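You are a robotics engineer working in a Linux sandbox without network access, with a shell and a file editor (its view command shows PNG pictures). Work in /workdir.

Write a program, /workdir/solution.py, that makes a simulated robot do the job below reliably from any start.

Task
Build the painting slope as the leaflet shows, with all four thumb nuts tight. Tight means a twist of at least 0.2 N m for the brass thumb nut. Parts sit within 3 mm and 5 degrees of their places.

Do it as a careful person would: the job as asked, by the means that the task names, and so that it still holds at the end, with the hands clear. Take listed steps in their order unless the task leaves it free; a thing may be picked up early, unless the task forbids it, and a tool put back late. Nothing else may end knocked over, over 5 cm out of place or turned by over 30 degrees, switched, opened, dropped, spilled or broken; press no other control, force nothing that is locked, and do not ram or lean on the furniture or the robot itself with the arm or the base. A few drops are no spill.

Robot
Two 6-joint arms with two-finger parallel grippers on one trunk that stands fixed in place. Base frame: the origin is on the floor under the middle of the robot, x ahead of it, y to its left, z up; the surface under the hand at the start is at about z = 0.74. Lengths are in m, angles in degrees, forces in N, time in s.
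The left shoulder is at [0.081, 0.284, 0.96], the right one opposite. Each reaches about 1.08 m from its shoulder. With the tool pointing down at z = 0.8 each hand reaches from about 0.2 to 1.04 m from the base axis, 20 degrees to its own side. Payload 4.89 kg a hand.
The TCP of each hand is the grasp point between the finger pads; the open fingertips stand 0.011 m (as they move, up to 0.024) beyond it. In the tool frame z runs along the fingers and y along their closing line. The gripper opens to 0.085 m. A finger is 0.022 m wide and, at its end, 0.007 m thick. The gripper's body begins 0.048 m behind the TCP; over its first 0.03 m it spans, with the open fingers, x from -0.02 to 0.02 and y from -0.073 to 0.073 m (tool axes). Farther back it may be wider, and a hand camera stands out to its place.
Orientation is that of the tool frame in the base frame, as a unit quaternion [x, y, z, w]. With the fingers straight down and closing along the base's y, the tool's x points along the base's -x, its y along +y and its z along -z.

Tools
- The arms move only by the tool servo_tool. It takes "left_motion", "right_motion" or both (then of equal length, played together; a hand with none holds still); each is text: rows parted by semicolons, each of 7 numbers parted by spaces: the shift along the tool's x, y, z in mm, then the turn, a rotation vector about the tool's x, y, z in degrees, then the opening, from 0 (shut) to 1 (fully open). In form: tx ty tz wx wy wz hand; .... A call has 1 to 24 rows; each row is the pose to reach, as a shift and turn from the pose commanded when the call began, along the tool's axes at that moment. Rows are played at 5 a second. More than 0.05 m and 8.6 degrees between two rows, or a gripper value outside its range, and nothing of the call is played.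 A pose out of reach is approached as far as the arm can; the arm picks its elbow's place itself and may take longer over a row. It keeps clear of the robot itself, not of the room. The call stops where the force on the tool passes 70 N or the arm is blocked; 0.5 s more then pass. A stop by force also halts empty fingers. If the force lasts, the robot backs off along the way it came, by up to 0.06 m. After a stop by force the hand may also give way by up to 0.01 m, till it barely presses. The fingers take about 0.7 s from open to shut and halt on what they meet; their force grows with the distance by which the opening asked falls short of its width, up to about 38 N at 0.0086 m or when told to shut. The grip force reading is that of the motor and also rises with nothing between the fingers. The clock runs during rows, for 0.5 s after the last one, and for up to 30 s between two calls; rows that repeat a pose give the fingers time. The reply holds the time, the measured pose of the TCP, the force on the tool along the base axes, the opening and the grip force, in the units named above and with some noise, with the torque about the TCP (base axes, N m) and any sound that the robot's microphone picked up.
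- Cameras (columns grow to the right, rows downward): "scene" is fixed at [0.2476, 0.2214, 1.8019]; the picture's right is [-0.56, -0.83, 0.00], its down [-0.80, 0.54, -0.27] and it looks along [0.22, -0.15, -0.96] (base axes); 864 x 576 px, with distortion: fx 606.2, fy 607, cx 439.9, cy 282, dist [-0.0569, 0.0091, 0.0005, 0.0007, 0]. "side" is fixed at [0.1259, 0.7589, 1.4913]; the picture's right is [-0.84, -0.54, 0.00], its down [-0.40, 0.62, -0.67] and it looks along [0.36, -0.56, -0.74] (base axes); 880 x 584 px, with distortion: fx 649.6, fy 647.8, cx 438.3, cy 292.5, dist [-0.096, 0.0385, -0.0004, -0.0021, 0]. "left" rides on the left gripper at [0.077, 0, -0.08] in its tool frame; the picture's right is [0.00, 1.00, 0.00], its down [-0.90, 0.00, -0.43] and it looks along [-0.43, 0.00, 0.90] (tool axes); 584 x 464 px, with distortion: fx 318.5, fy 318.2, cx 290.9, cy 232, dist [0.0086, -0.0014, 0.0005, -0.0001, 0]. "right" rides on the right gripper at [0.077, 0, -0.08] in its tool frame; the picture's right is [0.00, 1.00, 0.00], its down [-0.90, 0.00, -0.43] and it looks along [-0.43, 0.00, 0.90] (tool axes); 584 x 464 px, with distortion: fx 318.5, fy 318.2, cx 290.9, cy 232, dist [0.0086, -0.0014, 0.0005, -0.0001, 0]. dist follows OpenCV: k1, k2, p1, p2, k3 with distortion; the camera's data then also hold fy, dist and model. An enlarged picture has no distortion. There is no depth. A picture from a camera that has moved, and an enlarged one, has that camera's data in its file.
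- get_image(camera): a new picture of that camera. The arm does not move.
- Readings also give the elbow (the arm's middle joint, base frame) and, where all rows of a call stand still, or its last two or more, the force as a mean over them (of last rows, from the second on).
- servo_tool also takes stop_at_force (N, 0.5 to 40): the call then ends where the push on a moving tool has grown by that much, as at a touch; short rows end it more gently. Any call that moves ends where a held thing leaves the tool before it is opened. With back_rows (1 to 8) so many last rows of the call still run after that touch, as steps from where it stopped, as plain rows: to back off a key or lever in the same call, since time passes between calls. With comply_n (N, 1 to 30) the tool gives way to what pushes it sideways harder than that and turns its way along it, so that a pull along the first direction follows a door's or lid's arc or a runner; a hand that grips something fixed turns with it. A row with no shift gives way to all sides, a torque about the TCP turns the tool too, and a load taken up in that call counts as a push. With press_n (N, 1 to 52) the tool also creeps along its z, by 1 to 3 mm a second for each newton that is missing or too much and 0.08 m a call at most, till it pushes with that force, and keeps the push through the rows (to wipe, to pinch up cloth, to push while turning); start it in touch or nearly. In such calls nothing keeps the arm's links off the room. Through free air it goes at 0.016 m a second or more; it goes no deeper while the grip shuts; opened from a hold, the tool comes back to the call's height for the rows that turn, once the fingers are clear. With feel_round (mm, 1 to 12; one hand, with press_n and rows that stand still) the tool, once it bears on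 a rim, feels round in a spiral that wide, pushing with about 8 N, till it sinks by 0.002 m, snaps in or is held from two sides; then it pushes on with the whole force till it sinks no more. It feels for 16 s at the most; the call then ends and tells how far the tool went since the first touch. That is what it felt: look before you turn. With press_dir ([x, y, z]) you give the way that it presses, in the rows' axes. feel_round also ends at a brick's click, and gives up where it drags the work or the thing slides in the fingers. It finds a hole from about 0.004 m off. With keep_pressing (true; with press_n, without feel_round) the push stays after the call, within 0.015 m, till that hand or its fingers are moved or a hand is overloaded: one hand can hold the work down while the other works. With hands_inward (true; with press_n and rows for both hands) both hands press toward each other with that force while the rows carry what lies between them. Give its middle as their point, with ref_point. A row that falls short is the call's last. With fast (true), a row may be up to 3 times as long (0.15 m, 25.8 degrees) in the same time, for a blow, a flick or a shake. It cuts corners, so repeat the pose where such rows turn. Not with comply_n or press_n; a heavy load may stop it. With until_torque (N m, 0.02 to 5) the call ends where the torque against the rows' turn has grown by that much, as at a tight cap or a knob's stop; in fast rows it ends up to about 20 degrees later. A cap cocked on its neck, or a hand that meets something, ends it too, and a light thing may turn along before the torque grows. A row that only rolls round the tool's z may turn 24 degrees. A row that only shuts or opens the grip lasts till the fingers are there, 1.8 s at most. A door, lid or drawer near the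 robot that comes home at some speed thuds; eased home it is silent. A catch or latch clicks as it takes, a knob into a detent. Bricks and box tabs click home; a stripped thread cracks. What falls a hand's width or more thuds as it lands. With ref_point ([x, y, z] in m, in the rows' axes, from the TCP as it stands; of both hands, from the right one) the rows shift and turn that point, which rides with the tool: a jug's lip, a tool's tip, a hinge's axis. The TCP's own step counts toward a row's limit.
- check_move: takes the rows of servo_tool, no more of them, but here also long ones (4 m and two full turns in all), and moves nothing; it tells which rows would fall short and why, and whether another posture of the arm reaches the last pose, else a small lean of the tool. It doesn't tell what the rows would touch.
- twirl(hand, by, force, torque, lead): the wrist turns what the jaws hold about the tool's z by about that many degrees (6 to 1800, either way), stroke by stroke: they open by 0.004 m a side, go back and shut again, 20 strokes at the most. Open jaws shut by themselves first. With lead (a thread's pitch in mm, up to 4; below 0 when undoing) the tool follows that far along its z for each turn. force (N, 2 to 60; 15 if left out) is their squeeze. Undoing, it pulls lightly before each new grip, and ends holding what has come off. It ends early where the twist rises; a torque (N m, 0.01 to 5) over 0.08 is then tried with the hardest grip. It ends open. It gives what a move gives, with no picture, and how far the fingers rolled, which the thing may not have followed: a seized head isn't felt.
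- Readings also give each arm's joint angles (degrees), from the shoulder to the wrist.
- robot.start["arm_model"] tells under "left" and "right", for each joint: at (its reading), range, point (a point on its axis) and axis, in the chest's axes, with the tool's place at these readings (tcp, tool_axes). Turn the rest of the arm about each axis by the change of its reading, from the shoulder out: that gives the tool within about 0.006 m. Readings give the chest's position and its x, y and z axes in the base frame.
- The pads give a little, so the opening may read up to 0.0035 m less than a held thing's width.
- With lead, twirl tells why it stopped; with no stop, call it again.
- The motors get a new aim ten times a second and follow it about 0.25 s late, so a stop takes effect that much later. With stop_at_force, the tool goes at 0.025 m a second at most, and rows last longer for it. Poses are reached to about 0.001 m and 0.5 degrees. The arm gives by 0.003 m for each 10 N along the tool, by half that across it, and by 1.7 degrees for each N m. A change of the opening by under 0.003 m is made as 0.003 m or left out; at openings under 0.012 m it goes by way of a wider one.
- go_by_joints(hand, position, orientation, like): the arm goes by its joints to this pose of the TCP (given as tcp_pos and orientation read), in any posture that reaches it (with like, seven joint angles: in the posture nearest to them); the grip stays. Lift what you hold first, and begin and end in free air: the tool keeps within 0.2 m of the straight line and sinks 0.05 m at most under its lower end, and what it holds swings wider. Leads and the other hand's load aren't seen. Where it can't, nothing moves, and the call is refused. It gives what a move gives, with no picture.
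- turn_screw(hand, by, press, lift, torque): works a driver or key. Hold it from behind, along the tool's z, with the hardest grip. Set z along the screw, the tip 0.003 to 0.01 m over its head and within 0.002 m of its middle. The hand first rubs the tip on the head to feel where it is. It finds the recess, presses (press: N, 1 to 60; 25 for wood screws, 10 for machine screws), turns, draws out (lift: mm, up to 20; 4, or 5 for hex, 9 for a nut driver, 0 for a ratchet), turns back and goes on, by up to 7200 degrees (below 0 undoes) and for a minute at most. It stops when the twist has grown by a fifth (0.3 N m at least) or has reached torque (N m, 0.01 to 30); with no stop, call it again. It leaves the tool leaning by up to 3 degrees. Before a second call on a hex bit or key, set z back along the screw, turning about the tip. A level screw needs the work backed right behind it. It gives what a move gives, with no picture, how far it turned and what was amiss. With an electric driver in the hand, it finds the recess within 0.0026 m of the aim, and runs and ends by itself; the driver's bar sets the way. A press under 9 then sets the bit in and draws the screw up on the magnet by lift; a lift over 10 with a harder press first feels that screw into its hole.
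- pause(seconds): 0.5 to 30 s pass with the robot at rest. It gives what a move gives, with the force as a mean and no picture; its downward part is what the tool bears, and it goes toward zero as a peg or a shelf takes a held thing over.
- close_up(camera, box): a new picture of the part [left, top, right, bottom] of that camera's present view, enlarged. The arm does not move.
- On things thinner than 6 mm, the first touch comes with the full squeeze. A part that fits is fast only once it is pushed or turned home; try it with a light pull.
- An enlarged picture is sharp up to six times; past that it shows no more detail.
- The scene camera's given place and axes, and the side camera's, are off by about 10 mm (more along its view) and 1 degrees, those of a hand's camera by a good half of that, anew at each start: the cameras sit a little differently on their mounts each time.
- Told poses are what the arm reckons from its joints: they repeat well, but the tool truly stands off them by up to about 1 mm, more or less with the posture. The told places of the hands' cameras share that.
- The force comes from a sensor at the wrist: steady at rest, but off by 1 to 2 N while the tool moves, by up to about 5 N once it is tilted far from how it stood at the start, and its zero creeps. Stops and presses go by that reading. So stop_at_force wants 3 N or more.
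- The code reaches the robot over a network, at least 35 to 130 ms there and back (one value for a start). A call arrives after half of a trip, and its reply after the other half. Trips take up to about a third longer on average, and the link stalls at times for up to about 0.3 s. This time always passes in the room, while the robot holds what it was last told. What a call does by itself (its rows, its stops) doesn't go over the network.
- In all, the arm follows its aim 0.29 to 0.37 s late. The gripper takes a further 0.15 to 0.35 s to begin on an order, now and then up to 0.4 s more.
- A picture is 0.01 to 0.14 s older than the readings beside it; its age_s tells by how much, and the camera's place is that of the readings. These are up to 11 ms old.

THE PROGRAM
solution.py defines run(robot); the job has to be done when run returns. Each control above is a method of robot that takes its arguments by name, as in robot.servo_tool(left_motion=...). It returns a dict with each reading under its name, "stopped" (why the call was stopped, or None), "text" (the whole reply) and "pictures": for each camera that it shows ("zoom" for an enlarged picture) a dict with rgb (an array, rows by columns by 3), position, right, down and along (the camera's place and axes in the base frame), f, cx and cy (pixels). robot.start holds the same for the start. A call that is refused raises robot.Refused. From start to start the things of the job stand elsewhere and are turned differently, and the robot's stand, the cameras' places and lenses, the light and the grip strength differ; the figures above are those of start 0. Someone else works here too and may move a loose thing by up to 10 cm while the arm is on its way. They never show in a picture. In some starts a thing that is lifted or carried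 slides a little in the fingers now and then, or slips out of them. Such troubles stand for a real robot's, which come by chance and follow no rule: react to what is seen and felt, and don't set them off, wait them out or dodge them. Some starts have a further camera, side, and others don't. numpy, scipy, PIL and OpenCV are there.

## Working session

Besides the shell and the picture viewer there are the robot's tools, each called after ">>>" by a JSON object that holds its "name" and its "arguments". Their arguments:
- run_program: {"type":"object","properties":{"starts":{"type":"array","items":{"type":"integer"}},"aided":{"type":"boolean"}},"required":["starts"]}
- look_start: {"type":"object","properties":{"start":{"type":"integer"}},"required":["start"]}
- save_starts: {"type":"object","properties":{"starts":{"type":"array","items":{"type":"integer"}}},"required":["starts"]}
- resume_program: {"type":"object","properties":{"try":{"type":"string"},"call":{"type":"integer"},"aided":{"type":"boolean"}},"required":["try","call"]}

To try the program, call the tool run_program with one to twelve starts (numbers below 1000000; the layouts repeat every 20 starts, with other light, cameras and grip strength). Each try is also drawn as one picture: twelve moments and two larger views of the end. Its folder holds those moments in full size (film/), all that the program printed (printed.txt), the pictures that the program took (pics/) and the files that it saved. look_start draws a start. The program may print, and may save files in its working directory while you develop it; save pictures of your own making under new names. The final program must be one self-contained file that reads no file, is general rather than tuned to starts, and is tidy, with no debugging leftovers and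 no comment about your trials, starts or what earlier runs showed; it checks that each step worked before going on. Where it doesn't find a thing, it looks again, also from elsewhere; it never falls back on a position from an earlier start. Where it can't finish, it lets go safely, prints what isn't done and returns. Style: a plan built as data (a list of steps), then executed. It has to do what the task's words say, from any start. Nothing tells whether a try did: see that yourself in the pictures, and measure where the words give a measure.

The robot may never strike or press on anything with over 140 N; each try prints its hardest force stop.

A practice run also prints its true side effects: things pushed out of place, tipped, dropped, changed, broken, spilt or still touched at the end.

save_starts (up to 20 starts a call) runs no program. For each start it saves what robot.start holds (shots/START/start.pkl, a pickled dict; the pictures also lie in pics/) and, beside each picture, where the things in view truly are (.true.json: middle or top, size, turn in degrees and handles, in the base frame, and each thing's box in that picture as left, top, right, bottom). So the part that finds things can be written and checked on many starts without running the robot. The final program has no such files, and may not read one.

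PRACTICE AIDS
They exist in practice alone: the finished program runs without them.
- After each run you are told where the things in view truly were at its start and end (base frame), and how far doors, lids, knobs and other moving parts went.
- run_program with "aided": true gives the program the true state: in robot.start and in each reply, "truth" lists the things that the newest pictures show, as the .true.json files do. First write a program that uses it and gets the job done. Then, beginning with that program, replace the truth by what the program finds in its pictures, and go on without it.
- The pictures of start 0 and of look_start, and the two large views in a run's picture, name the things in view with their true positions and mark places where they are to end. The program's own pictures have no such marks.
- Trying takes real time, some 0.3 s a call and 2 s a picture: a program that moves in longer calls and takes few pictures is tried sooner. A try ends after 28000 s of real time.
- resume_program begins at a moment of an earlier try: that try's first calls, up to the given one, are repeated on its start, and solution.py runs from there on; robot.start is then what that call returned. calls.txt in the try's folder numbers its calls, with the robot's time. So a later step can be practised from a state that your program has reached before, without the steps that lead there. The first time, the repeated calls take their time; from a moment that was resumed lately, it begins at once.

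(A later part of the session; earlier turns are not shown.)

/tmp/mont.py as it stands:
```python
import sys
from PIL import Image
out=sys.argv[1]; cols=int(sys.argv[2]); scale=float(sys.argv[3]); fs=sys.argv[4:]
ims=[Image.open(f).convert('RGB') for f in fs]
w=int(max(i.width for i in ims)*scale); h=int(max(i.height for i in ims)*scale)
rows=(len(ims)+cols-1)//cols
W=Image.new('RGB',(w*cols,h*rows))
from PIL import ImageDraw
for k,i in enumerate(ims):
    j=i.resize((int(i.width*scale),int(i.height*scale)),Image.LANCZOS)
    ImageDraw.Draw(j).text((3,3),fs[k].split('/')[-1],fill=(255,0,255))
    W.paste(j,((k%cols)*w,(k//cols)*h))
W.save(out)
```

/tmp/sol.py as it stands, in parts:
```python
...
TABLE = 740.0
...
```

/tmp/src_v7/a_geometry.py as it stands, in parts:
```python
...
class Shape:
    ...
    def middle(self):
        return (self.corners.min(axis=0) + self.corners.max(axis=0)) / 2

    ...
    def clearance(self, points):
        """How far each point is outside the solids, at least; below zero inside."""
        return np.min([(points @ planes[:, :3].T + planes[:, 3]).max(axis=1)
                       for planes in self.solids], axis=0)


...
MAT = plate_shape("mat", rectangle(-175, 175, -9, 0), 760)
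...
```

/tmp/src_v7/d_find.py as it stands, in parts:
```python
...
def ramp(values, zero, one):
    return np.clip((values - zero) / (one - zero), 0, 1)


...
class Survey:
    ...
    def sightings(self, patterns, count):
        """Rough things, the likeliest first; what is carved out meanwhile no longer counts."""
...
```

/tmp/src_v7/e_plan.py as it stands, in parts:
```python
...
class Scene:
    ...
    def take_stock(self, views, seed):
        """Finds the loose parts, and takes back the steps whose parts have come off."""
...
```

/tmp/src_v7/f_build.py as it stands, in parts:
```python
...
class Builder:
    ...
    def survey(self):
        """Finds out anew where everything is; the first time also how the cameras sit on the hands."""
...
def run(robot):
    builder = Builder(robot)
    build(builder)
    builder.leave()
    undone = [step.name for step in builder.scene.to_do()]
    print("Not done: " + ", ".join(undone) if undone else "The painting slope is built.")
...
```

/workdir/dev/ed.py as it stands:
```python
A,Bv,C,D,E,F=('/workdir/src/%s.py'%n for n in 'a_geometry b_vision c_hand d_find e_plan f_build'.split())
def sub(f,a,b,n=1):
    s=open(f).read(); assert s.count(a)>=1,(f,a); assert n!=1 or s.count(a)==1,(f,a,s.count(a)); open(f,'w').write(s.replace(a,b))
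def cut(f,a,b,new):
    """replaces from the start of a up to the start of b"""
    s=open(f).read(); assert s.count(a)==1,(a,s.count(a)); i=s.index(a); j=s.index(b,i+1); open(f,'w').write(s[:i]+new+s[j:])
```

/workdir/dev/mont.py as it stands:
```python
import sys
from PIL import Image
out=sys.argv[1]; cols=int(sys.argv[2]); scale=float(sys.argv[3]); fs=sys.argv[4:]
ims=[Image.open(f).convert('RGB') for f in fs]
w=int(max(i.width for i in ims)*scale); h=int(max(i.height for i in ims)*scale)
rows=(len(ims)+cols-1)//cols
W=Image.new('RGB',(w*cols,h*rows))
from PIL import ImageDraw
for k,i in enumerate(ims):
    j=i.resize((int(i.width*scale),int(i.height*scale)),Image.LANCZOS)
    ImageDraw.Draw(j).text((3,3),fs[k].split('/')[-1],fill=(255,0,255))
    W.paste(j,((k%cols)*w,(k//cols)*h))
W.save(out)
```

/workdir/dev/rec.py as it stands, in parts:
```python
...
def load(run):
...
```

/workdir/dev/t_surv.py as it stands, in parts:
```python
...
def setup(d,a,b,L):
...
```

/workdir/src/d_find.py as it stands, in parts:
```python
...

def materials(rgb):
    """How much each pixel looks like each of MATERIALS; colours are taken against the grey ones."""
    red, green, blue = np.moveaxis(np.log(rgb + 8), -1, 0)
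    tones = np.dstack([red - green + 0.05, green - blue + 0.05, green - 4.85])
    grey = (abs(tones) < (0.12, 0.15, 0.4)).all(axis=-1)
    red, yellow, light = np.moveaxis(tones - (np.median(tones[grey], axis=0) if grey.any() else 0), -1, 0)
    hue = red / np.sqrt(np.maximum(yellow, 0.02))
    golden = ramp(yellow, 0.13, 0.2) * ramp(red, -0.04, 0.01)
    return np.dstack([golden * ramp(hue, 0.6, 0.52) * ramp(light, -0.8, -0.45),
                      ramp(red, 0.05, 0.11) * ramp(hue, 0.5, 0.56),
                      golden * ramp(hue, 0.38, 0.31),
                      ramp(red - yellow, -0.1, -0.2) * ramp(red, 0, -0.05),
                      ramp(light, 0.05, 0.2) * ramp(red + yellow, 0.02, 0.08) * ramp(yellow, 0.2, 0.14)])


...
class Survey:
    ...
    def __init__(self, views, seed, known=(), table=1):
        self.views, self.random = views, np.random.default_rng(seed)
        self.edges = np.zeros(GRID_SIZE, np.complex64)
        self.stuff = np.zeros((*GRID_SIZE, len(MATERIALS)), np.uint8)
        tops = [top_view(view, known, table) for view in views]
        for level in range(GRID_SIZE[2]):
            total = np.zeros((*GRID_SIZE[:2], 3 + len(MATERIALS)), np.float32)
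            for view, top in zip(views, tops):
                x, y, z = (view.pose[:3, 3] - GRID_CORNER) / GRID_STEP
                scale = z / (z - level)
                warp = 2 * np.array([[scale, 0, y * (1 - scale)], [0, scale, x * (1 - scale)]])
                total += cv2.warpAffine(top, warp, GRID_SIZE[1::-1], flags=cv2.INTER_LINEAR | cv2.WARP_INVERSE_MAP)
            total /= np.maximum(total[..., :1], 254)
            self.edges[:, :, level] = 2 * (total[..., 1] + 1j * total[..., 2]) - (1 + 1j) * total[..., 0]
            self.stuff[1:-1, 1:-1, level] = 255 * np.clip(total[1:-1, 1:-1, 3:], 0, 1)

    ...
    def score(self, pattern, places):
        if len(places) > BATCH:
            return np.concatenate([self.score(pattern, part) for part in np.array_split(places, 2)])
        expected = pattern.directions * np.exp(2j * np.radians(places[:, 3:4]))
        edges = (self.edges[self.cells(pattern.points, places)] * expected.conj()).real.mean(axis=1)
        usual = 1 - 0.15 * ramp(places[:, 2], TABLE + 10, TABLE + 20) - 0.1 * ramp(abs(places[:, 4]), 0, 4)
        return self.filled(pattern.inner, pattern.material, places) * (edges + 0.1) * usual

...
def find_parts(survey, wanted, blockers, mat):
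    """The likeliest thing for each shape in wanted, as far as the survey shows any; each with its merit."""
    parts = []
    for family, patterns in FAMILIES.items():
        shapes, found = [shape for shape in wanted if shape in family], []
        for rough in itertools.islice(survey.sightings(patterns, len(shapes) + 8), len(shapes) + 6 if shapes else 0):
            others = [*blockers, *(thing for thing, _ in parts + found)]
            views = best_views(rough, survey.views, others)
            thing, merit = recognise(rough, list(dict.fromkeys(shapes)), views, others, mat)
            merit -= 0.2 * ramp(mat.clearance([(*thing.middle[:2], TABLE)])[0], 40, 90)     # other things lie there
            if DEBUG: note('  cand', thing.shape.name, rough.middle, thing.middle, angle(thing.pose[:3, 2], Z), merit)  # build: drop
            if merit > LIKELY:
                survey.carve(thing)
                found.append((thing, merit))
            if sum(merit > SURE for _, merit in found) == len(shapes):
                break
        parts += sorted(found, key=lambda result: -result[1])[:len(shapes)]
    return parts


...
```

```bash
cd /workdir && awk '$1>=352 && $1<=368 || $1>=410 && $1<=421 || $1>=460 && $1<=470' runs/028_start316/calls.log | cut -c1-260; awk '/== 6 slat 4/{f=1} f' runs/028_start316/out.txt | grep -v "stays" | cut -c1-170 | head -60; python - <<'E'
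import sys; sys.path[:0]=['dev','src']
from rec import load
L=load('runs/028_start316'); Q=[q for q in L if 335<q['n']<=368]
print([(q['n'],q['file']) for q in Q])
import subprocess
subprocess.run(['python','dev/mont.py','pics/o.png','3','1']+['runs/028_start316/'+Q[i]['file'] for i in (0,3,6,-3,-2,-1)])
E
```

```text
352 908s(0.8) get_image [] {'camera': 'right'} 
353 946s(14.1) servo_tool ['right'] {} p[349.9, -699.0, 1048.1] F[0.6, 0.7, -0.1] T[-0.11, 0.1, -0.03] g84.6/0N 
354 946s(0.9) servo_tool ['right'] {} p[350.1, -699.0, 1048.0] F[0.5, 1.0, 0.3] T[-0.14, 0.09, -0.03] g84.6/0N 
355 949s(2.8) servo_tool ['left'] {} p[587.7, 225.6, 951.9] F[0.2, 0.0, 0.3] T[0.0, 0.04, 0.01] g84.6/0N 
356 951s(1.2) get_image [] {'camera': 'left'} 
357 952s(1.7) servo_tool ['left'] {} p[713.1, 287.6, 951.7] F[-0.8, -0.6, -0.1] T[0.08, -0.1, 0.02] g84.6/0N 
358 953s(0.8) get_image [] {'camera': 'left'} 
359 957s(2.6) servo_tool ['left'] {} p[641.9, 252.2, 898.2] F[0.2, -0.3, 0.7] T[0.06, 0.07, 0.03] g32.0/0N 
360 959s(2.0) servo_tool ['left'] {'stop_at_force': np.float64(4.0)} p[642.1, 252.4, 853.8] F[-0.1, -0.5, 1.2] T[0.01, 0.03, 0.02] g32.0/0N 
361 959s(0.8) get_image [] {'camera': 'left'} 
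362 961s(1.5) servo_tool ['left'] {'stop_at_force': np.float64(4.004156052645124)} p[643.6, 253.8, 840.0] F[-0.3, -0.8, 1.3] T[0.09, -0.05, 0.04] g32.0/0N 
363 963s(1.5) servo_tool ['left'] {'stop_at_force': 5} p[646.0, 256.4, 818.7] F[-0.5, -0.3, 0.7] T[0.02, -0.03, 0.02] g32.0/0N 
364 966s(3.3) servo_tool ['left'] {} p[646.0, 256.4, 818.7] F[-0.4, -0.3, 0.6] T[0.03, -0.03, 0.02] g19.9/36N 
365 971s(5.0) servo_tool ['left'] {'stop_at_force': 4.5} p[643.5, 254.3, 832.8] F[-1.4, -0.8, 0.0] T[0.1, 0.11, -0.05] g19.9/37N STOP stopped in row 1 (left hand): the force on the tool changed by as much as was asked; the commanded pose now lies on the row's 
366 975s(4.0) servo_tool ['left'] {'stop_at_force': 6} p[647.1, 256.8, 818.7] F[-2.5, -1.6, 0.9] T[0.04, 0.04, -0.09] g19.9/37N 
367 977s(1.9) servo_tool ['left'] {} p[647.1, 256.8, 818.6] F[0.0, -0.5, 1.5] T[0.04, 0.06, 0.04] g28.1/0N 
368 978s(1.4) servo_tool ['left'] {'stop_at_force': 6} p[643.4, 252.6, 848.4] F[-0.1, -0.7, 0.5] T[0.1, 0.01, 0.04] g28.1/0N 
410 1086s(0.7) get_image [] {'camera': 'left'} 
411 1092s(4.7) servo_tool ['left'] {} p[663.5, 230.1, 902.5] F[0.8, -0.5, 0.7] T[0.07, 0.14, 0.07] g26.1/0N 
412 1093s(1.1) servo_tool ['left'] {} p[653.0, 229.4, 896.4] F[0.9, -0.2, 0.6] T[0.05, 0.15, 0.05] g26.1/0N 
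413 1095s(2.2) servo_tool ['left'] {'stop_at_force': np.float64(4.0)} p[653.2, 229.5, 851.6] F[0.2, -0.8, 0.4] T[0.11, 0.04, 0.07] g26.1/0N 
414 1096s(0.8) get_image [] {'camera': 'left'} 
415 1097s(1.3) servo_tool ['left'] {'stop_at_force': np.float64(4.013046057700323)} p[655.0, 232.1, 838.7] F[-0.4, -0.4, 1.0] T[0.03, -0.02, 0.05] g26.1/0N 
416 1099s(1.3) servo_tool ['left'] {'stop_at_force': 5} p[657.5, 235.4, 817.0] F[-0.3, -0.5, 0.6] T[0.07, -0.02, 0.05] g26.1/0N 
417 1102s(3.5) servo_tool ['left'] {} p[657.5, 235.3, 817.1] F[0.0, -0.4, 0.9] T[0.06, 0.03, 0.05] g19.9/37N 
418 1110s(7.5) servo_tool ['left'] {'stop_at_force': 4.5} p[655.1, 231.1, 841.6] F[0.0, -0.9, -1.5] T[0.08, 0.1, -0.04] g19.9/37N STOP stopped in row 3 (left hand): the force on the tool changed by as much as was asked; the commanded pose now lies on the row's
419 1115s(5.8) servo_tool ['left'] {'stop_at_force': 6} p[657.3, 234.0, 817.3] F[-0.3, -0.7, 0.3] T[0.02, 0.11, 0.03] g19.9/36N 
420 1118s(2.9) servo_tool ['left'] {} p[658.1, 235.0, 816.2] F[-0.3, -0.5, 0.7] T[0.07, 0.0, 0.04] g28.1/0N 
421 1120s(1.5) servo_tool ['left'] {'stop_at_force': 6} p[654.1, 230.5, 845.4] F[0.2, 0.2, 0.7] T[-0.05, 0.06, 0.02] g28.1/0N 
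460 1208s(0.7) get_image [] {'camera': 'right'} 
461 1210s(1.8) servo_tool ['right'] {} p[650.5, 233.5, 896.7] F[0.7, 0.4, -0.3] T[-0.08, 0.08, -0.01] g31.6/0N 
462 1212s(1.9) servo_tool ['right'] {'stop_at_force': np.float64(4.0)} p[650.7, 233.2, 851.8] F[0.9, 0.5, 0.0] T[-0.1, 0.15, -0.01] g31.6/0N 
463 1213s(0.7) get_image [] {'camera': 'right'} 
464 1214s(0.9) servo_tool ['right'] {'stop_at_force': np.float64(4.0046914491543815)} p[652.0, 235.0, 838.7] F[0.6, 0.3, 0.1] T[-0.1, 0.12, 0.0] g31.6/0N 
465 1215s(1.2) servo_tool ['right'] {'stop_at_force': 5} p[654.7, 238.5, 817.8] F[0.7, 0.4, -0.2] T[-0.1, 0.1, 0.0] g31.6/0N 
466 1218s(3.1) servo_tool ['right'] {} p[654.7, 238.3, 817.2] F[0.8, 0.4, 0.0] T[-0.08, 0.14, -0.03] g19.9/37N 
467 1225s(7.3) servo_tool ['right'] {'stop_at_force': 4.5} p[652.4, 234.4, 840.2] F[1.0, -0.3, -1.5] T[0.0, 0.21, -0.05] g19.9/37N STOP stopped in row 3 (right hand): the force on the tool changed by as much as was asked; the commanded pose now lies on the row
468 1232s(6.4) servo_tool ['right'] {'stop_at_force': 6} p[654.9, 238.1, 817.9] F[-0.3, 0.1, -0.7] T[-0.1, 0.14, -0.03] g19.9/37N 
469 1234s(2.4) servo_tool ['right'] {} p[654.7, 238.2, 816.7] F[0.2, 0.3, 0.2] T[-0.11, 0.05, 0.0] g28.1/0N 
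470 1236s(2.2) servo_tool ['right'] {'stop_at_force': 6} p[650.8, 234.0, 846.1] F[1.1, 0.4, -0.8] T[-0.07, 0.17, -0.02] g28.1/0N 
== 6 slat 4 call 207  real 517 cpu 62
inspected left slat 0.96 [641.19 366.02 754.52] [-0.1  -0.09  0.34] 0.18
grasp left 496.34 True 32 [-10.     0.    24.84   0.     0.     0.  ] -0.06 0.18
again 0.97 0.99 [-0.01  0.05  0.07  0.02 -0.03  0.01]
gap 19.9 20 [-0.21 -0.12  0.6 ]
held 0.92 0.7 [ 0.4   0.08 -0.34 -0.    0.06 -0.04] 19.9 71
slat 4: the left arm was stopped: stopped in row 10 (left hand): the held thing left the tool; the commanded pose is now the measured one
== 6 slat 4 call 220 lost real 545 cpu 63
work found 0.73 [-0.54  0.31  0.23 -0.19  0.18 -0.16]
  loose slat [661.13 544.66 753.34] 11.52 12.59
  loose thick ledge [514.61 154.57 762.4 ] 1.16 -90.11
  loose nut [ 499.55 -180.56  756.48] 2.91 0.0
  loose nut [ 682.7  -197.86  756.92] 2.45 0.04
  loose nut [ 619.8  -161.57  757.05] 1.02 -143.75
  loose nut [ 783.72 -203.64  757.01] 0.73 -0.01
  loose thin rail [462.26 153.86 757.05] 8.97 90.03
work found 0.75 [ 0.39 -0.51  0.65 -0.01  0.07 -0.12]
  loose slat [661.14 545.04 752.39] 10.26 12.61
  loose thick ledge [515.77 154.3  761.59] 0.36 -90.07
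  loose nut [ 499.51 -180.47  756.22] 3.52 -0.04
  loose nut [ 784.04 -204.1   758.4 ] 1.08 -0.01
  loose thin rail [462.49 154.42 755.46] 0.58 89.92
  loose slat [ 706.25 -416.16  818.94] 69.11 -15.96
  loose nut [ 620.52 -161.72  758.53] 3.21 -0.04
  loose nut [ 683.53 -196.77  759.03] 10.48 -4.12
== 6 slat 4 call 288  real 716 cpu 123
inspected left slat 0.97 [660.67 544.65 753.52] [-0.47 -0.39  1.14] 12.15
grasp left 542.39 True 32 [-10.     0.    24.84   0.     0.     0.  ] 12.9 12.15
again 0.98 0.99 [ 0.02 -0.06  0.08 -0.11 -0.04 -0.02]
gap 19.9 20 [-0.05  0.68 -0.36]
held 0.91 0.7 [ 0.58  0.03 -0.35 -0.05 -0.2   0.03] 19.9 70
held 0.79 0.44 [-0.22  0.26 -1.12 -0.07  0.48  0.1 ] 19.9 81
work 0.77 0.6 [ 0.2  -0.18 -0.06  0.1   0.06  0.07]
off [-0.6  -0.26 -0.87  0.02  0.14  0.26]
held 0.82 0.48 [-0.46 -0.03  0.59  0.01  0.05 -0.01] 19.9 78
work 0.77 0.55 [-0.44 -0.23  0.22  0.02 -0.02 -0.03]
off [-0.59 -0.27  0.12 -0.09  0.09 -0.21]
held 0.91 0.7 [ 0.08 -0.04  0.28  0.   -0.33 -0.03] 19.9 72
down [-0.1   0.18  5.48  0.02  0.57 -0.13] [-0.02  0.56  2.11]
seated 0.9 0.98 [-0.33 -0.05  0.35  0.52 -0.09 -0.09]
slat 4: in place
== 7 slat 5 call 313  real 831 cpu 125
inspected right slat 0.37 [ 705.69 -417.79  819.64] [-0.56 -1.63  0.7 ] 71.61
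slat 5: the slat is not where it was seen
== 7 slat 5 call 318 lost real 844 cpu 126
work found 0.76 [-0.16 -0.1  -0.35 -0.28  0.23 -0.16]
  loose thick ledge [514.88 154.59 763.1 ] 1.35 -90.06
  loose nut [ 499.33 -180.54  756.35] 4.45 -0.06
  loose nut [ 783.83 -203.77  757.55] 0.62 -0.02
  loose nut [ 619.81 -161.2   757.53] 0.54 0.01
  loose nut [ 682.8  -197.37  757.44] 0.68 -3.8
  loose slat [664.15 228.8  792.28] 12.0 -63.68
  loose thin rail [461.93 154.14 757.35] 8.73 89.88
== 7 slat 5 call 352  real 931 cpu 155
inspected left slat 0.95 [665.03 228.19 792.5 ] [ 0.88 -0.62  0.22] 10.75
grasp left 681.03 True 32 [-35.     0.    24.84   0.     0.     0.  ] -64.15 10.75
again 0.94 0.95 [ 0.13 -0.09 -0.08 -0.11 -0.07  0.01]
gap 19.9 20 [-0.44 -0.27  0.71]
slat 5: the slat did not come up
== 7 slat 5 call 368 lost real 978 cpu 156
[(336, 'pics/378_right.png'), (338, 'pics/380_right.png'), (340, 'pics/382_right.png'), (342, 'pics/384_right.png'), (344, 'pics/387_right.png'), (346, 'pics/389_right.png'), (348, 'pics/391_right.png'), (350, 'pics/393_right.png'), (352, 'pics/395_right.png'), (356, 'pics/400_left.png'), (358, 'pics/402_left.png'), (361, 'pics/405_left.png')]
```

View /workdir/pics/o.png

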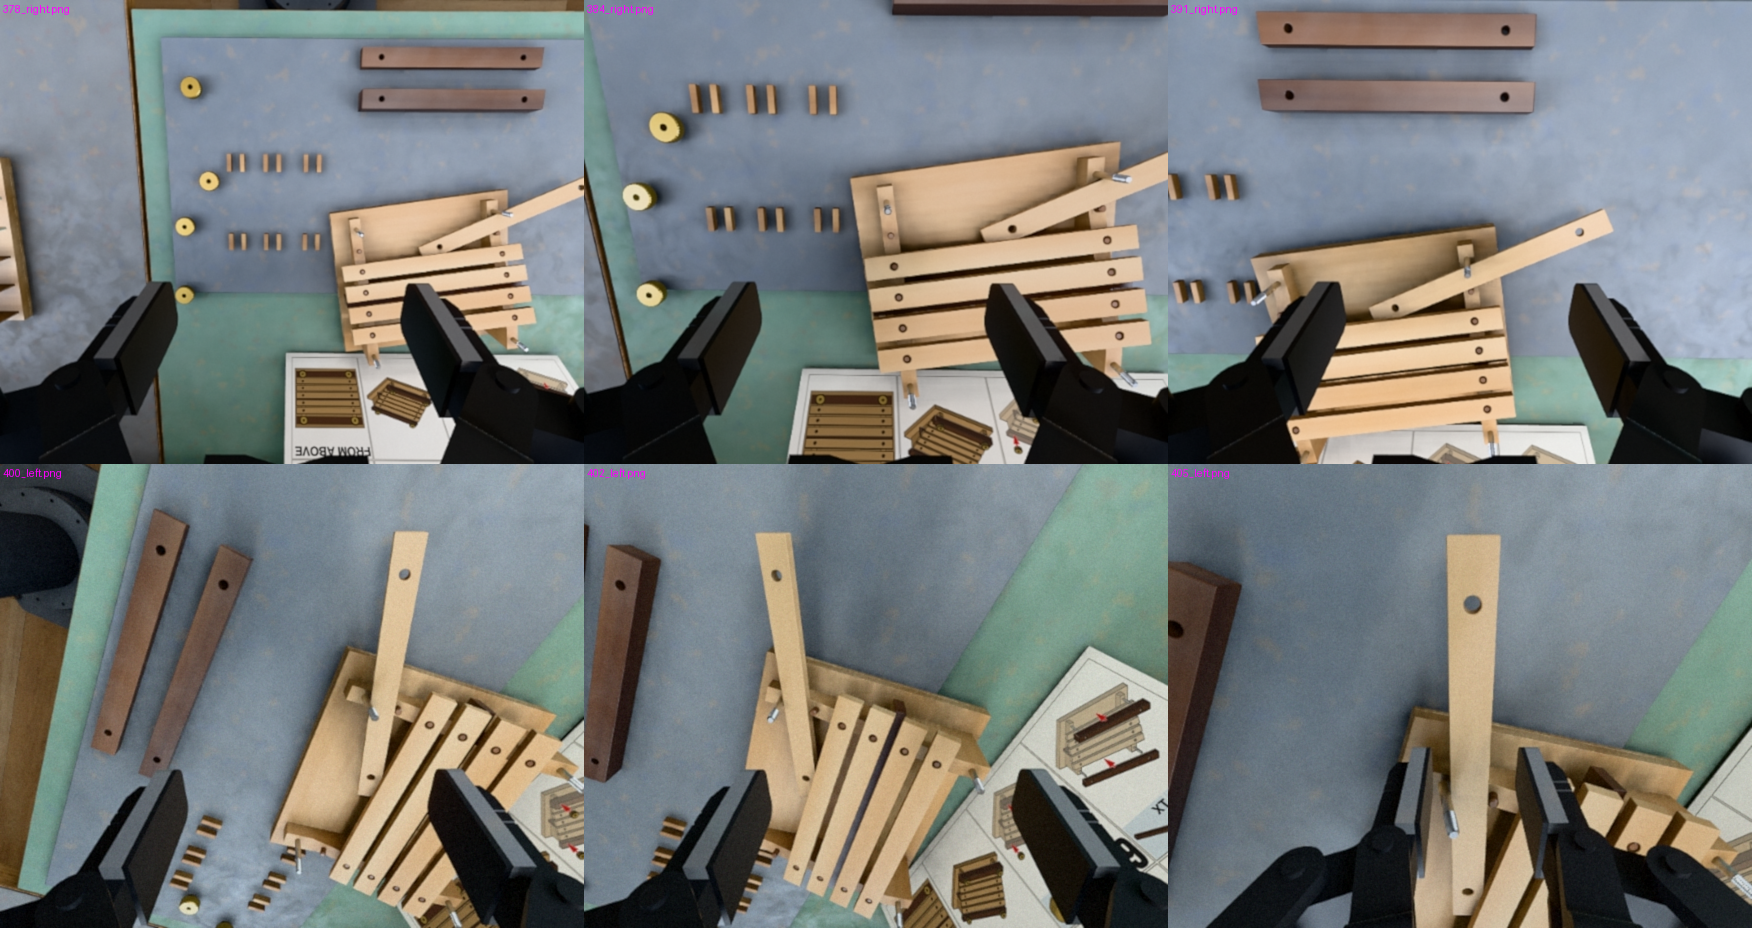

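```bash
cd /workdir && cat > dev/t_one.py <<'E'
# t_one.py run ck_before first_call last_call ck_after [x y z heading]: replays one survey with debug
import sys,os
sys.path[:0]=['/workdir/dev']
from t_surv import *
d='/workdir/runs/'+sys.argv[1]; a,lo,hi,b=map(int,sys.argv[2:6])
L=[q for q in load(d) if lo<q['n']<=hi]
sc,V,T,seed=setup(d,a,b,L); d_find.DEBUG=1
print(len(V))
for s in range(int(os.environ.get('N',1))):
    sc,V,T,seed=setup(d,a,b,L); sc.take_stock(V,seed+s+int(os.environ.get('SEED',0))); print('complete',sc.complete)
E
grep -n get_image runs/028_start316/calls.log | awk '$1~/:/{split($1,a,":"); if (a[2]>219 && a[2]<290) printf "%s%s ", a[2], substr($6,2,1)}'; echo; python dev/t_one.py 028_start316 220 220 254 288 | grep -v "^    \|stays"; python - <<'E'
import sys; sys.path[:0]=['dev','src']
from rec import load
L=load('runs/028_start316'); Q=[q for q in L if 220<q['n']<=288]
import subprocess
subprocess.run(['python','dev/mont.py','pics/o.png','5','0.6']+['runs/028_start316/'+q['file'] for q in Q[:15]])
E
```

```text
226l 228l 230l 232l 235r 237r 239r 241r 243r 245r 247r 249r 251r 253r 255r 257r 259r 261r 263r 266l 268l 270l 272l 274l 276l 278l 280l 282l 284l 286l 288l 
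14
  cand slat [ 700.79 -446.66  750.95] [ 700.15 -442.78  748.74] 64.22 0.48
  cand slat [ 698.15 -422.49  801.29] [ 703.56 -420.57  796.93] 65.54 0.47
  cand slat [668.85 222.13 791.25] [666.17 223.06 796.5 ] 44.98 0.82
  cand thin rail [462.06 155.43 755.95] [462.13 154.05 757.77] 8.51 0.69
  cand thin rail [462.93 154.64 752.93] [460.62 155.08 751.29] 64.25 -1.53
  cand thin rail [459.07 150.98 742.91] [457.39 153.02 741.89] 7.57 -1.75
  cand thin rail [461.96 157.77 748.73] [460.55 158.41 754.08] 12.58 -1.37
  cand thin rail [459.4  156.63 743.96] [458.59 156.   744.53] 11.35 -1.63
  cand thin rail [450.45 174.88 856.5 ] [445.65 174.22 857.45] 64.82 0.38
  cand thin rail [462.02 153.19 758.1 ] [463.55 152.89 763.05] 14.2 -1.13
  loose slat [661.13 544.66 753.34] 11.52 12.59
  loose thick ledge [514.61 154.57 762.4 ] 1.16 -90.11
  loose nut [ 499.55 -180.56  756.48] 2.91 0.0
  loose nut [ 682.7  -197.86  756.92] 2.45 0.04
  loose nut [ 619.8  -161.57  757.05] 1.02 -143.75
  loose nut [ 783.72 -203.64  757.01] 0.73 -0.01
  loose slat [666.17 223.06 796.5 ] 44.98 -52.22
  loose thin rail [462.13 154.05 757.77] 8.51 89.9
complete True
```

View /workdir/pics/o.png

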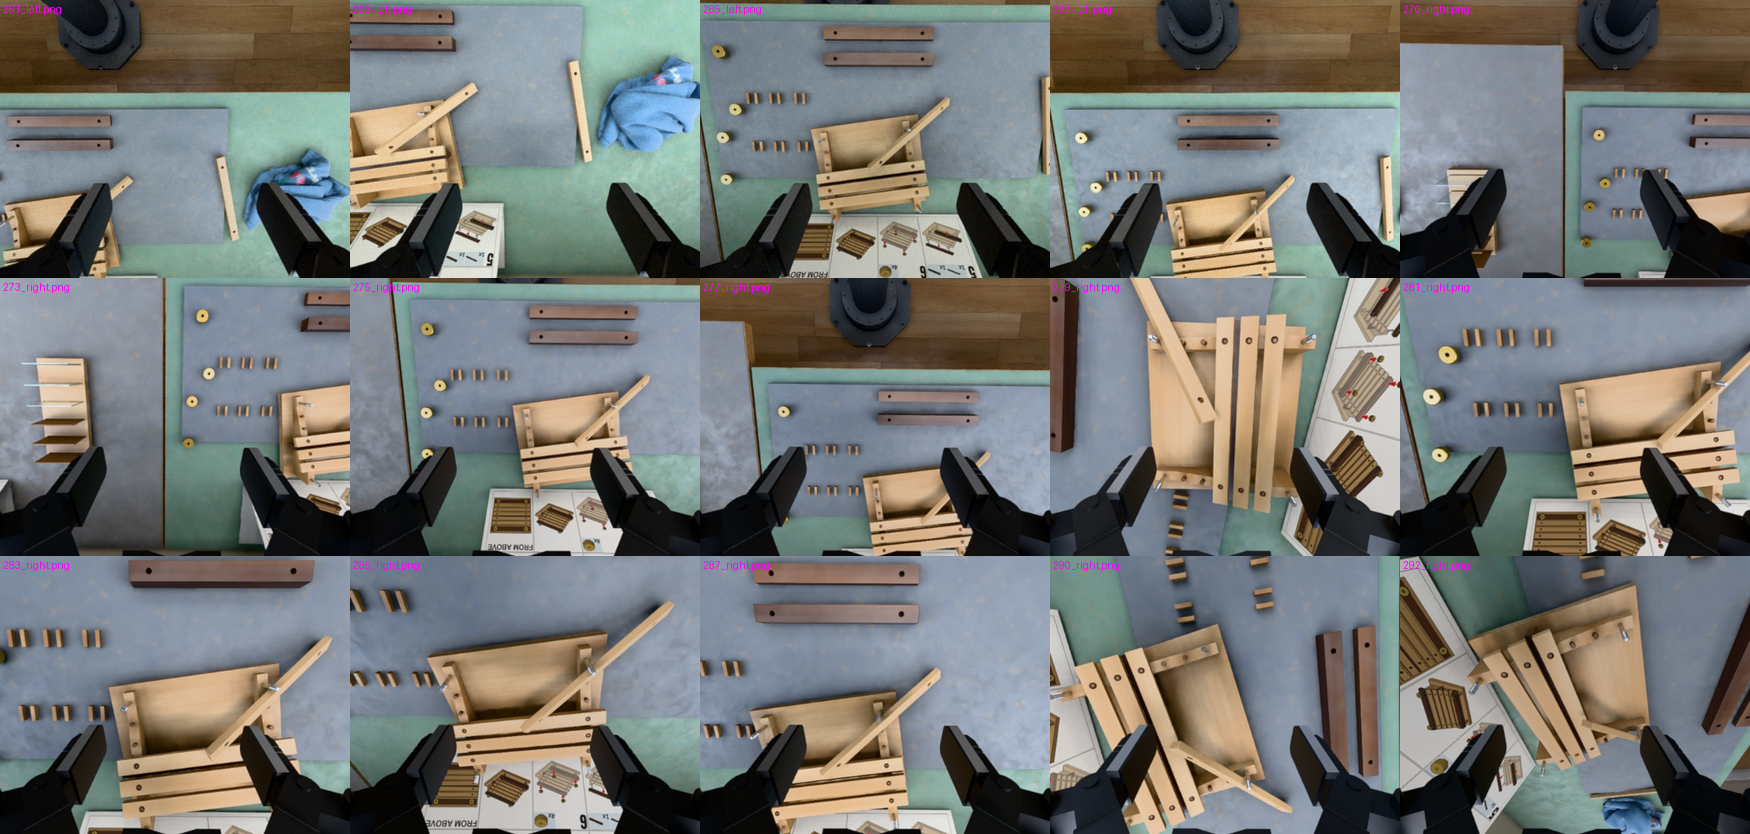

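```bash
cd /workdir && (N=8 python dev/t_one.py 028_start316 220 220 255 288 | grep "cand slat\|complete" > /tmp/s1.txt &); N=8 python dev/t_one.py 028_start316 220 255 288 288 | grep "cand slat\|complete" > /tmp/s2.txt; sleep 5; cat /tmp/s1.txt; echo; cat /tmp/s2.txt
```

```text
  cand slat [ 702.01 -448.36  747.  ] [ 703.97 -451.75  749.08] 20.87 0.31
  cand slat [ 703.9  -441.59  761.04] [ 706.02 -445.15  764.3 ] 20.19 0.35
  cand slat [ 702.15 -445.09  753.2 ] [ 703.14 -448.78  756.07] 20.16 0.29
  cand slat [ 701.16 -427.44  792.27] [ 701.12 -424.23  789.26] 64.26 0.48
  cand slat [669.23 221.84 792.02] [666.17 223.06 796.5 ] 44.97 0.82
complete True
  cand slat [ 700.23 -446.14  750.75] [ 700.1  -442.85  748.59] 64.19 0.48
  cand slat [ 703.79 -429.52  787.32] [ 704.87 -428.42  786.86] 68.64 0.42
  cand slat [666.65 222.08 796.19] [666.08 223.01 796.7 ] 45.13 0.82
complete True
  cand slat [ 701.65 -447.02  749.4 ] [ 700.18 -443.04  748.13] 64.4 0.47
  cand slat [669.3  221.98 791.5 ] [666.17 223.06 796.51] 44.97 0.82
complete True
  cand slat [ 701.39 -444.5   754.78] [ 700.48 -441.21  752.18] 64.37 0.49
  cand slat [ 700.53 -423.21  801.65] [ 703.69 -429.29  799.54] 65.81 0.53
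  cand slat [669.57 220.82 791.91] [666.18 223.05 796.51] 44.99 0.82
complete True
  cand slat [ 702.37 -447.66  747.49] [ 698.99 -451.48  749.8 ] 20.51 0.32
  cand slat [ 701.49 -442.39  758.64] [ 686.27 -444.8   765.17] 22.18 0.22
  cand slat [ 696.84 -441.82  760.08] [ 694.25 -444.84  765.28] 21.33 0.21
  cand slat [ 694.83 -418.64  809.13] [ 709.29 -419.73  799.18] 64.18 0.51
  cand slat [673.19 221.23 789.15] [666.11 223.01 796.64] 45.13 0.82
complete True
  cand slat [ 699.07 -444.68  753.82] [ 700.21 -442.    750.45] 64.26 0.5
  cand slat [ 701.29 -430.11  785.56] [ 689.02 -433.28  791.67] 23.62 0.36
  cand slat [671.2  221.31 790.65] [666.18 223.05 796.5 ] 134.95 0.82
complete True
  cand slat [ 701.39 -447.88  747.  ] [ 704.   -451.77  749.03] 20.93 0.31
  cand slat [ 714.13 -442.2   759.88] [ 720.37 -446.2   761.93] 20.42 0.35
  cand slat [ 692.85 -442.05  760.04] [ 695.07 -445.83  762.83] 21.32 0.21
  cand slat [ 701.5  -434.74  775.75] [ 698.59 -433.57  775.86] 66.45 0.37
  cand slat [ 667.84 -444.82  753.76] [ 669.02 -444.62  758.79] 10.42 0.1
  cand slat [ 692.58 -426.49  791.53] [ 694.88 -424.14  789.4 ] 64.49 0.42
  cand slat [ 702.53 -445.02  752.53] [ 703.96 -447.71  748.72] 6.33 0.33
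complete False
  cand slat [ 700.19 -446.09  750.  ] [ 699.99 -443.11  747.97] 64.41 0.46
  cand slat [ 703.09 -442.01  759.83] [ 690.45 -445.38  764.85] 20.1 0.3
  cand slat [ 701.79 -427.32  790.73] [ 700.47 -424.67  788.61] 63.86 0.24
  cand slat [ 701.16 -429.6   786.67] [ 715.59 -436.02  785.47] 23.95 0.35
  cand slat [668.48 221.29 792.24] [666.16 223.05 796.53] 44.99 0.82
complete True

  cand slat [ 705.96 -447.15  751.32] [ 706.28 -444.43  750.83] 25.67 0.35
  cand slat [ 702.68 -443.32  758.48] [ 717.06 -440.5   767.61] 16.96 0.32
  cand slat [ 696.69 -443.1   760.43] [ 690.03 -446.4   765.88] 17.64 0.3
  cand slat [ 700.31 -429.66  795.48] [ 698.66 -425.49  793.46] 69.23 0.38
  cand slat [ 679.43 -443.09  757.93] [ 681.06 -443.45  763.84] 20.25 -0.38
  cand slat [ 680.15 -428.46  797.89] [ 681.57 -428.37  797.74] 70.55 0.14
  cand slat [ 702.21 -447.83  745.  ] [ 705.97 -447.55  743.67] 22.18 0.35
complete False
  cand slat [ 705.14 -447.51  750.83] [ 704.54 -452.06  750.28] 15.56 0.37
  cand slat [ 702.56 -446.37  748.32] [ 699.4  -447.25  753.29] 12.75 -0.38
  cand slat [ 702.53 -433.37  786.78] [ 701.37 -432.26  787.31] 29.73 0.26
  cand slat [ 682.34 -442.97  759.33] [ 680.9  -444.17  763.54] 14.8 -0.01
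  cand slat [ 697.12 -444.16  756.64] [ 697.31 -448.04  760.12] 21.71 0.09
  cand slat [ 702.51 -449.04  749.07] [ 693.36 -451.91  750.16] 16.94 0.35
  cand slat [ 666.68 -429.13  797.8 ] [ 666.95 -428.83  799.72] 64.34 0.13
complete False
  cand slat [ 705.47 -447.84  749.23] [ 705.08 -451.26  749.49] 70.63 0.46
  cand slat [ 668.59 -429.15  797.54] [ 669.69 -428.79  799.74] 64.56 0.09
  cand slat [ 703.21 -442.92  760.59] [ 704.5  -443.03  766.77] 10.68 -0.11
  cand slat [ 704.93 -439.03  771.86] [ 711.54 -437.64  767.64] 104.01 0.24
  cand slat [ 695.89 -433.4   785.6 ] [ 698.28 -432.84  785.26] 70.56 0.33
  cand slat [669.01 221.13 793.14] [667.13 222.34 796.61] 45.12 0.83
complete True
  cand slat [ 704.44 -447.77  750.9 ] [ 705.06 -451.26  749.5 ] 70.62 0.46
  cand slat [ 666.82 -429.13  799.56] [ 667.26 -428.68  799.85] 64.92 0.13
  cand slat [ 699.19 -436.01  779.51] [ 690.93 -435.74  777.95] 21.83 0.34
  cand slat [ 698.89 -433.39  785.63] [ 714.83 -430.65  779.33] 69.66 0.39
  cand slat [ 693.97 -428.4   799.33] [ 699.49 -424.86  795.04] 69.78 0.42
  cand slat [667.85 223.52 793.06] [667.16 222.35 796.48] 44.91 0.83
complete True
  cand slat [ 704.85 -447.54  751.27] [ 704.53 -452.08  750.28] 15.47 0.37
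  cand slat [ 701.82 -440.25  760.02] [ 698.06 -441.38  760.05] 26.25 0.15
  cand slat [ 703.72 -431.73  791.02] [ 733.54 -429.18  783.45] 69.61 0.36
  cand slat [ 693.73 -423.2   812.88] [ 694.22 -418.99  811.2 ] 69.29 0.47
  cand slat [ 681.57 -442.73  760.99] [ 683.16 -443.85  767.48] 21.65 -0.38
  cand slat [ 703.26 -449.8   747.2 ] [ 706.39 -447.34  743.79] 21.51 0.32
  cand slat [667.89 222.27 793.78] [667.16 222.34 796.5 ] 44.91 0.83
complete True
  cand slat [ 704.57 -447.36  750.79] [ 704.54 -452.07  750.27] 15.54 0.37
  cand slat [ 704.13 -442.85  760.08] [ 704.37 -446.65  764.49] 21.9 0.17
  cand slat [ 698.06 -443.42  759.33] [ 698.13 -443.77  753.25] 24.95 0.26
  cand slat [ 700.37 -432.39  788.17] [ 684.4  -425.85  792.36] 69.41 0.36
  cand slat [ 690.4  -424.03  809.83] [ 682.05 -418.71  812.29] 68.67 0.44
  cand slat [ 701.31 -448.23  744.93] [ 706.62 -447.46  743.59] 22.8 0.36
  cand slat [ 667.22 -429.23  798.8 ] [ 667.45 -428.69  799.81] 64.93 0.14
complete False
  cand slat [ 705.68 -447.34  750.83] [ 704.57 -452.06  750.28] 15.55 0.37
  cand slat [ 699.1  -442.86  759.93] [ 699.78 -446.7   764.19] 21.83 0.14
  cand slat [ 695.72 -429.63  795.45] [ 685.21 -422.28  802.11] 69.42 0.38
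  cand slat [ 699.04 -439.74  759.63] [ 699.22 -440.49  765.48] 15.78 -0.02
  cand slat [ 684.27 -422.57  813.8 ] [ 685.95 -427.56  813.91] 69.72 0.45
  cand slat [ 703.77 -447.61  748.78] [ 696.88 -447.66  743.56] 22.04 0.52
  cand slat [668.08 222.11 792.45] [667.15 222.34 796.55] 45.1 0.83
complete True
  cand slat [ 705.63 -447.54  750.98] [ 704.53 -452.06  750.28] 15.55 0.37
  cand slat [ 702.87 -443.19  759.73] [ 701.22 -441.85  760.16] 23.52 0.22
  cand slat [ 693.59 -444.54  756.02] [ 695.27 -444.    761.98] 14.06 0.06
  cand slat [ 699.66 -433.22  786.92] [ 697.74 -431.83  788.46] 29.68 0.3
  cand slat [ 696.27 -418.9   822.67] [ 712.86 -418.59  812.05] 69.68 0.47
  cand slat [ 703.43 -449.54  744.36] [ 704.39 -450.35  743.2 ] 19.11 0.3
  cand slat [ 682.88 -422.37  816.58] [ 678.19 -420.63  818.77] 89.61 0.28
complete False
```

```bash
cd /workdir && cat > /tmp/e3.py <<'E'
import sys; sys.path.insert(0,'/workdir/dev')
from ed import *
sub(D,'''            merit -= 0.2 * ramp(mat.clearance([(*thing.middle[:2], TABLE)])[0], 40, 90)     # other things lie there
''','''            merit -= 0.2 * astray(mat, thing.middle[None])[0]
''')
sub(D,'''def materials(rgb):''','''def astray(mat, places):
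    """0 for places on or near the mat, up to 1 for those well off it, where other things stand."""
    return ramp(mat.clearance(np.c_[places[:, :2], np.full(len(places), TABLE)]), 40, 90) if mat else 0


def materials(rgb):''')
sub(D,'''        self.views, self.random = views, np.random.default_rng(seed)
''','''        self.views, self.random = views, np.random.default_rng(seed)
        self.mat = next((thing for thing in known if thing.shape is MAT), None)
''')
sub(D,'''        usual = 1 - 0.15 * ramp(places[:, 2], TABLE + 10, TABLE + 20) - 0.1 * ramp(abs(places[:, 4]), 0, 4)
''','''        usual = (1 - 0.15 * ramp(places[:, 2], TABLE + 10, TABLE + 20) - 0.1 * ramp(abs(places[:, 4]), 0, 4)
                 - 0.4 * astray(self.mat, places))
''')
sub(D,'''        for rough in itertools.islice(survey.sightings(patterns, len(shapes) + 8), len(shapes) + 6 if shapes else 0):
''','''        for rough in itertools.islice(survey.sightings(patterns, len(shapes) + 10), len(shapes) + 9 if shapes else 0):
''')
E
python /tmp/e3.py;  (N=8 python dev/t_one.py 028_start316 220 220 255 288 | grep "cand slat\|complete" > /tmp/s1.txt &); N=8 python dev/t_one.py 028_start316 220 255 288 288 | grep "cand slat\|complete" > /tmp/s2.txt; sleep 5; cat /tmp/s1.txt; echo; cat /tmp/s2.txt
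```

```text
  cand slat [669.64 222.12 791.94] [666.17 223.05 796.51] 44.97 0.82
complete True
  cand slat [ 702.01 -447.77  747.  ] [ 704.26 -448.37  747.83] 5.13 0.32
  cand slat [669.49 222.36 790.03] [666.23 223.07 796.42] 44.95 0.81
complete True
  cand slat [ 701.57 -446.81  749.75] [ 700.14 -442.78  748.72] 64.22 0.48
  cand slat [668.95 222.77 791.24] [666.16 223.05 796.52] 44.98 0.82
complete True
  cand slat [671.32 221.81 790.25] [666.1  223.04 796.61] 45.15 0.82
complete True
  cand slat [668.87 222.01 792.15] [666.19 223.05 796.48] 44.97 0.82
complete True
  cand slat [669.6  222.36 791.34] [666.17 223.06 796.51] 44.97 0.82
complete True
  cand slat [ 702.43 -448.48  747.  ] [ 699.53 -444.68  744.56] 64.28 0.38
  cand slat [667.24 227.03 788.59] [666.06 223.03 796.68] 134.79 0.82
complete True
  cand slat [668.29 222.13 792.42] [666.16 223.06 796.52] 44.98 0.82
complete True

  cand slat [ 705.18 -447.96  750.4 ] [ 705.08 -451.27  749.49] 70.61 0.46
  cand slat [668.16 222.39 793.33] [667.15 222.35 796.43] 45.2 0.82
complete True
  cand slat [ 705.53 -447.69  750.67] [ 705.13 -451.28  749.49] 70.56 0.46
  cand slat [667.83 223.59 793.55] [667.13 222.34 796.61] 45.04 0.83
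complete True
  cand slat [ 705.42 -445.3   755.35] [ 705.9  -444.78  751.4 ] 71.31 0.46
  cand slat [667.62 222.79 794.14] [667.15 222.34 796.48] 134.81 0.83
complete True
  cand slat [ 706.19 -447.49  750.74] [ 704.56 -452.07  750.28] 15.51 0.37
  cand slat [668.86 221.26 793.16] [667.15 222.34 796.58] 44.95 0.83
complete True
  cand slat [ 704.83 -447.4   750.35] [ 704.54 -452.06  750.28] 15.57 0.38
  cand slat [668.02 221.53 793.12] [664.08 226.16 787.98] 19.56 0.47
  cand slat [ 704.08 -444.57  755.95] [ 700.83 -444.77  760.66] 11.04 0.15
  cand slat [ 691.16 -443.53  759.12] [ 698.86 -447.49  762.83] 17.07 0.28
  cand slat [ 518.28 -261.43  747.  ] [ 515.2  -266.92  745.67] 31.55 0.29
  cand slat [734.11 122.17 757.31] [734.05 127.17 760.35] 33.4 -1.17
  cand slat [ 580.34 -261.34  747.  ] [ 582.78 -261.68  745.57] 117.02 0.33
  cand slat [736.48 121.58 742.89] [736.36 125.42 737.01] 90.41 -2.69
  cand slat [680.35 223.89 742.68] [681.62 222.34 738.82] 25.19 -2.57
  cand slat [674.89 229.58 741.39] [675.46 227.6  741.42] 13.46 -1.7
complete False
  cand slat [ 704.43 -447.48  749.84] [ 705.06 -451.28  749.49] 70.57 0.46
  cand slat [668.12 221.51 792.76] [667.15 222.33 796.6 ] 44.92 0.83
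complete True
  cand slat [ 704.81 -445.39  755.46] [ 705.88 -444.78  751.4 ] 71.29 0.46
  cand slat [667.41 223.1  791.61] [667.15 222.34 796.55] 45.13 0.83
complete True
  cand slat [ 704.54 -445.41  754.86] [ 698.23 -440.49  752.9 ] 69.37 0.42
  cand slat [668.06 222.09 791.23] [667.15 222.34 796.54] 45.11 0.83
complete True
```

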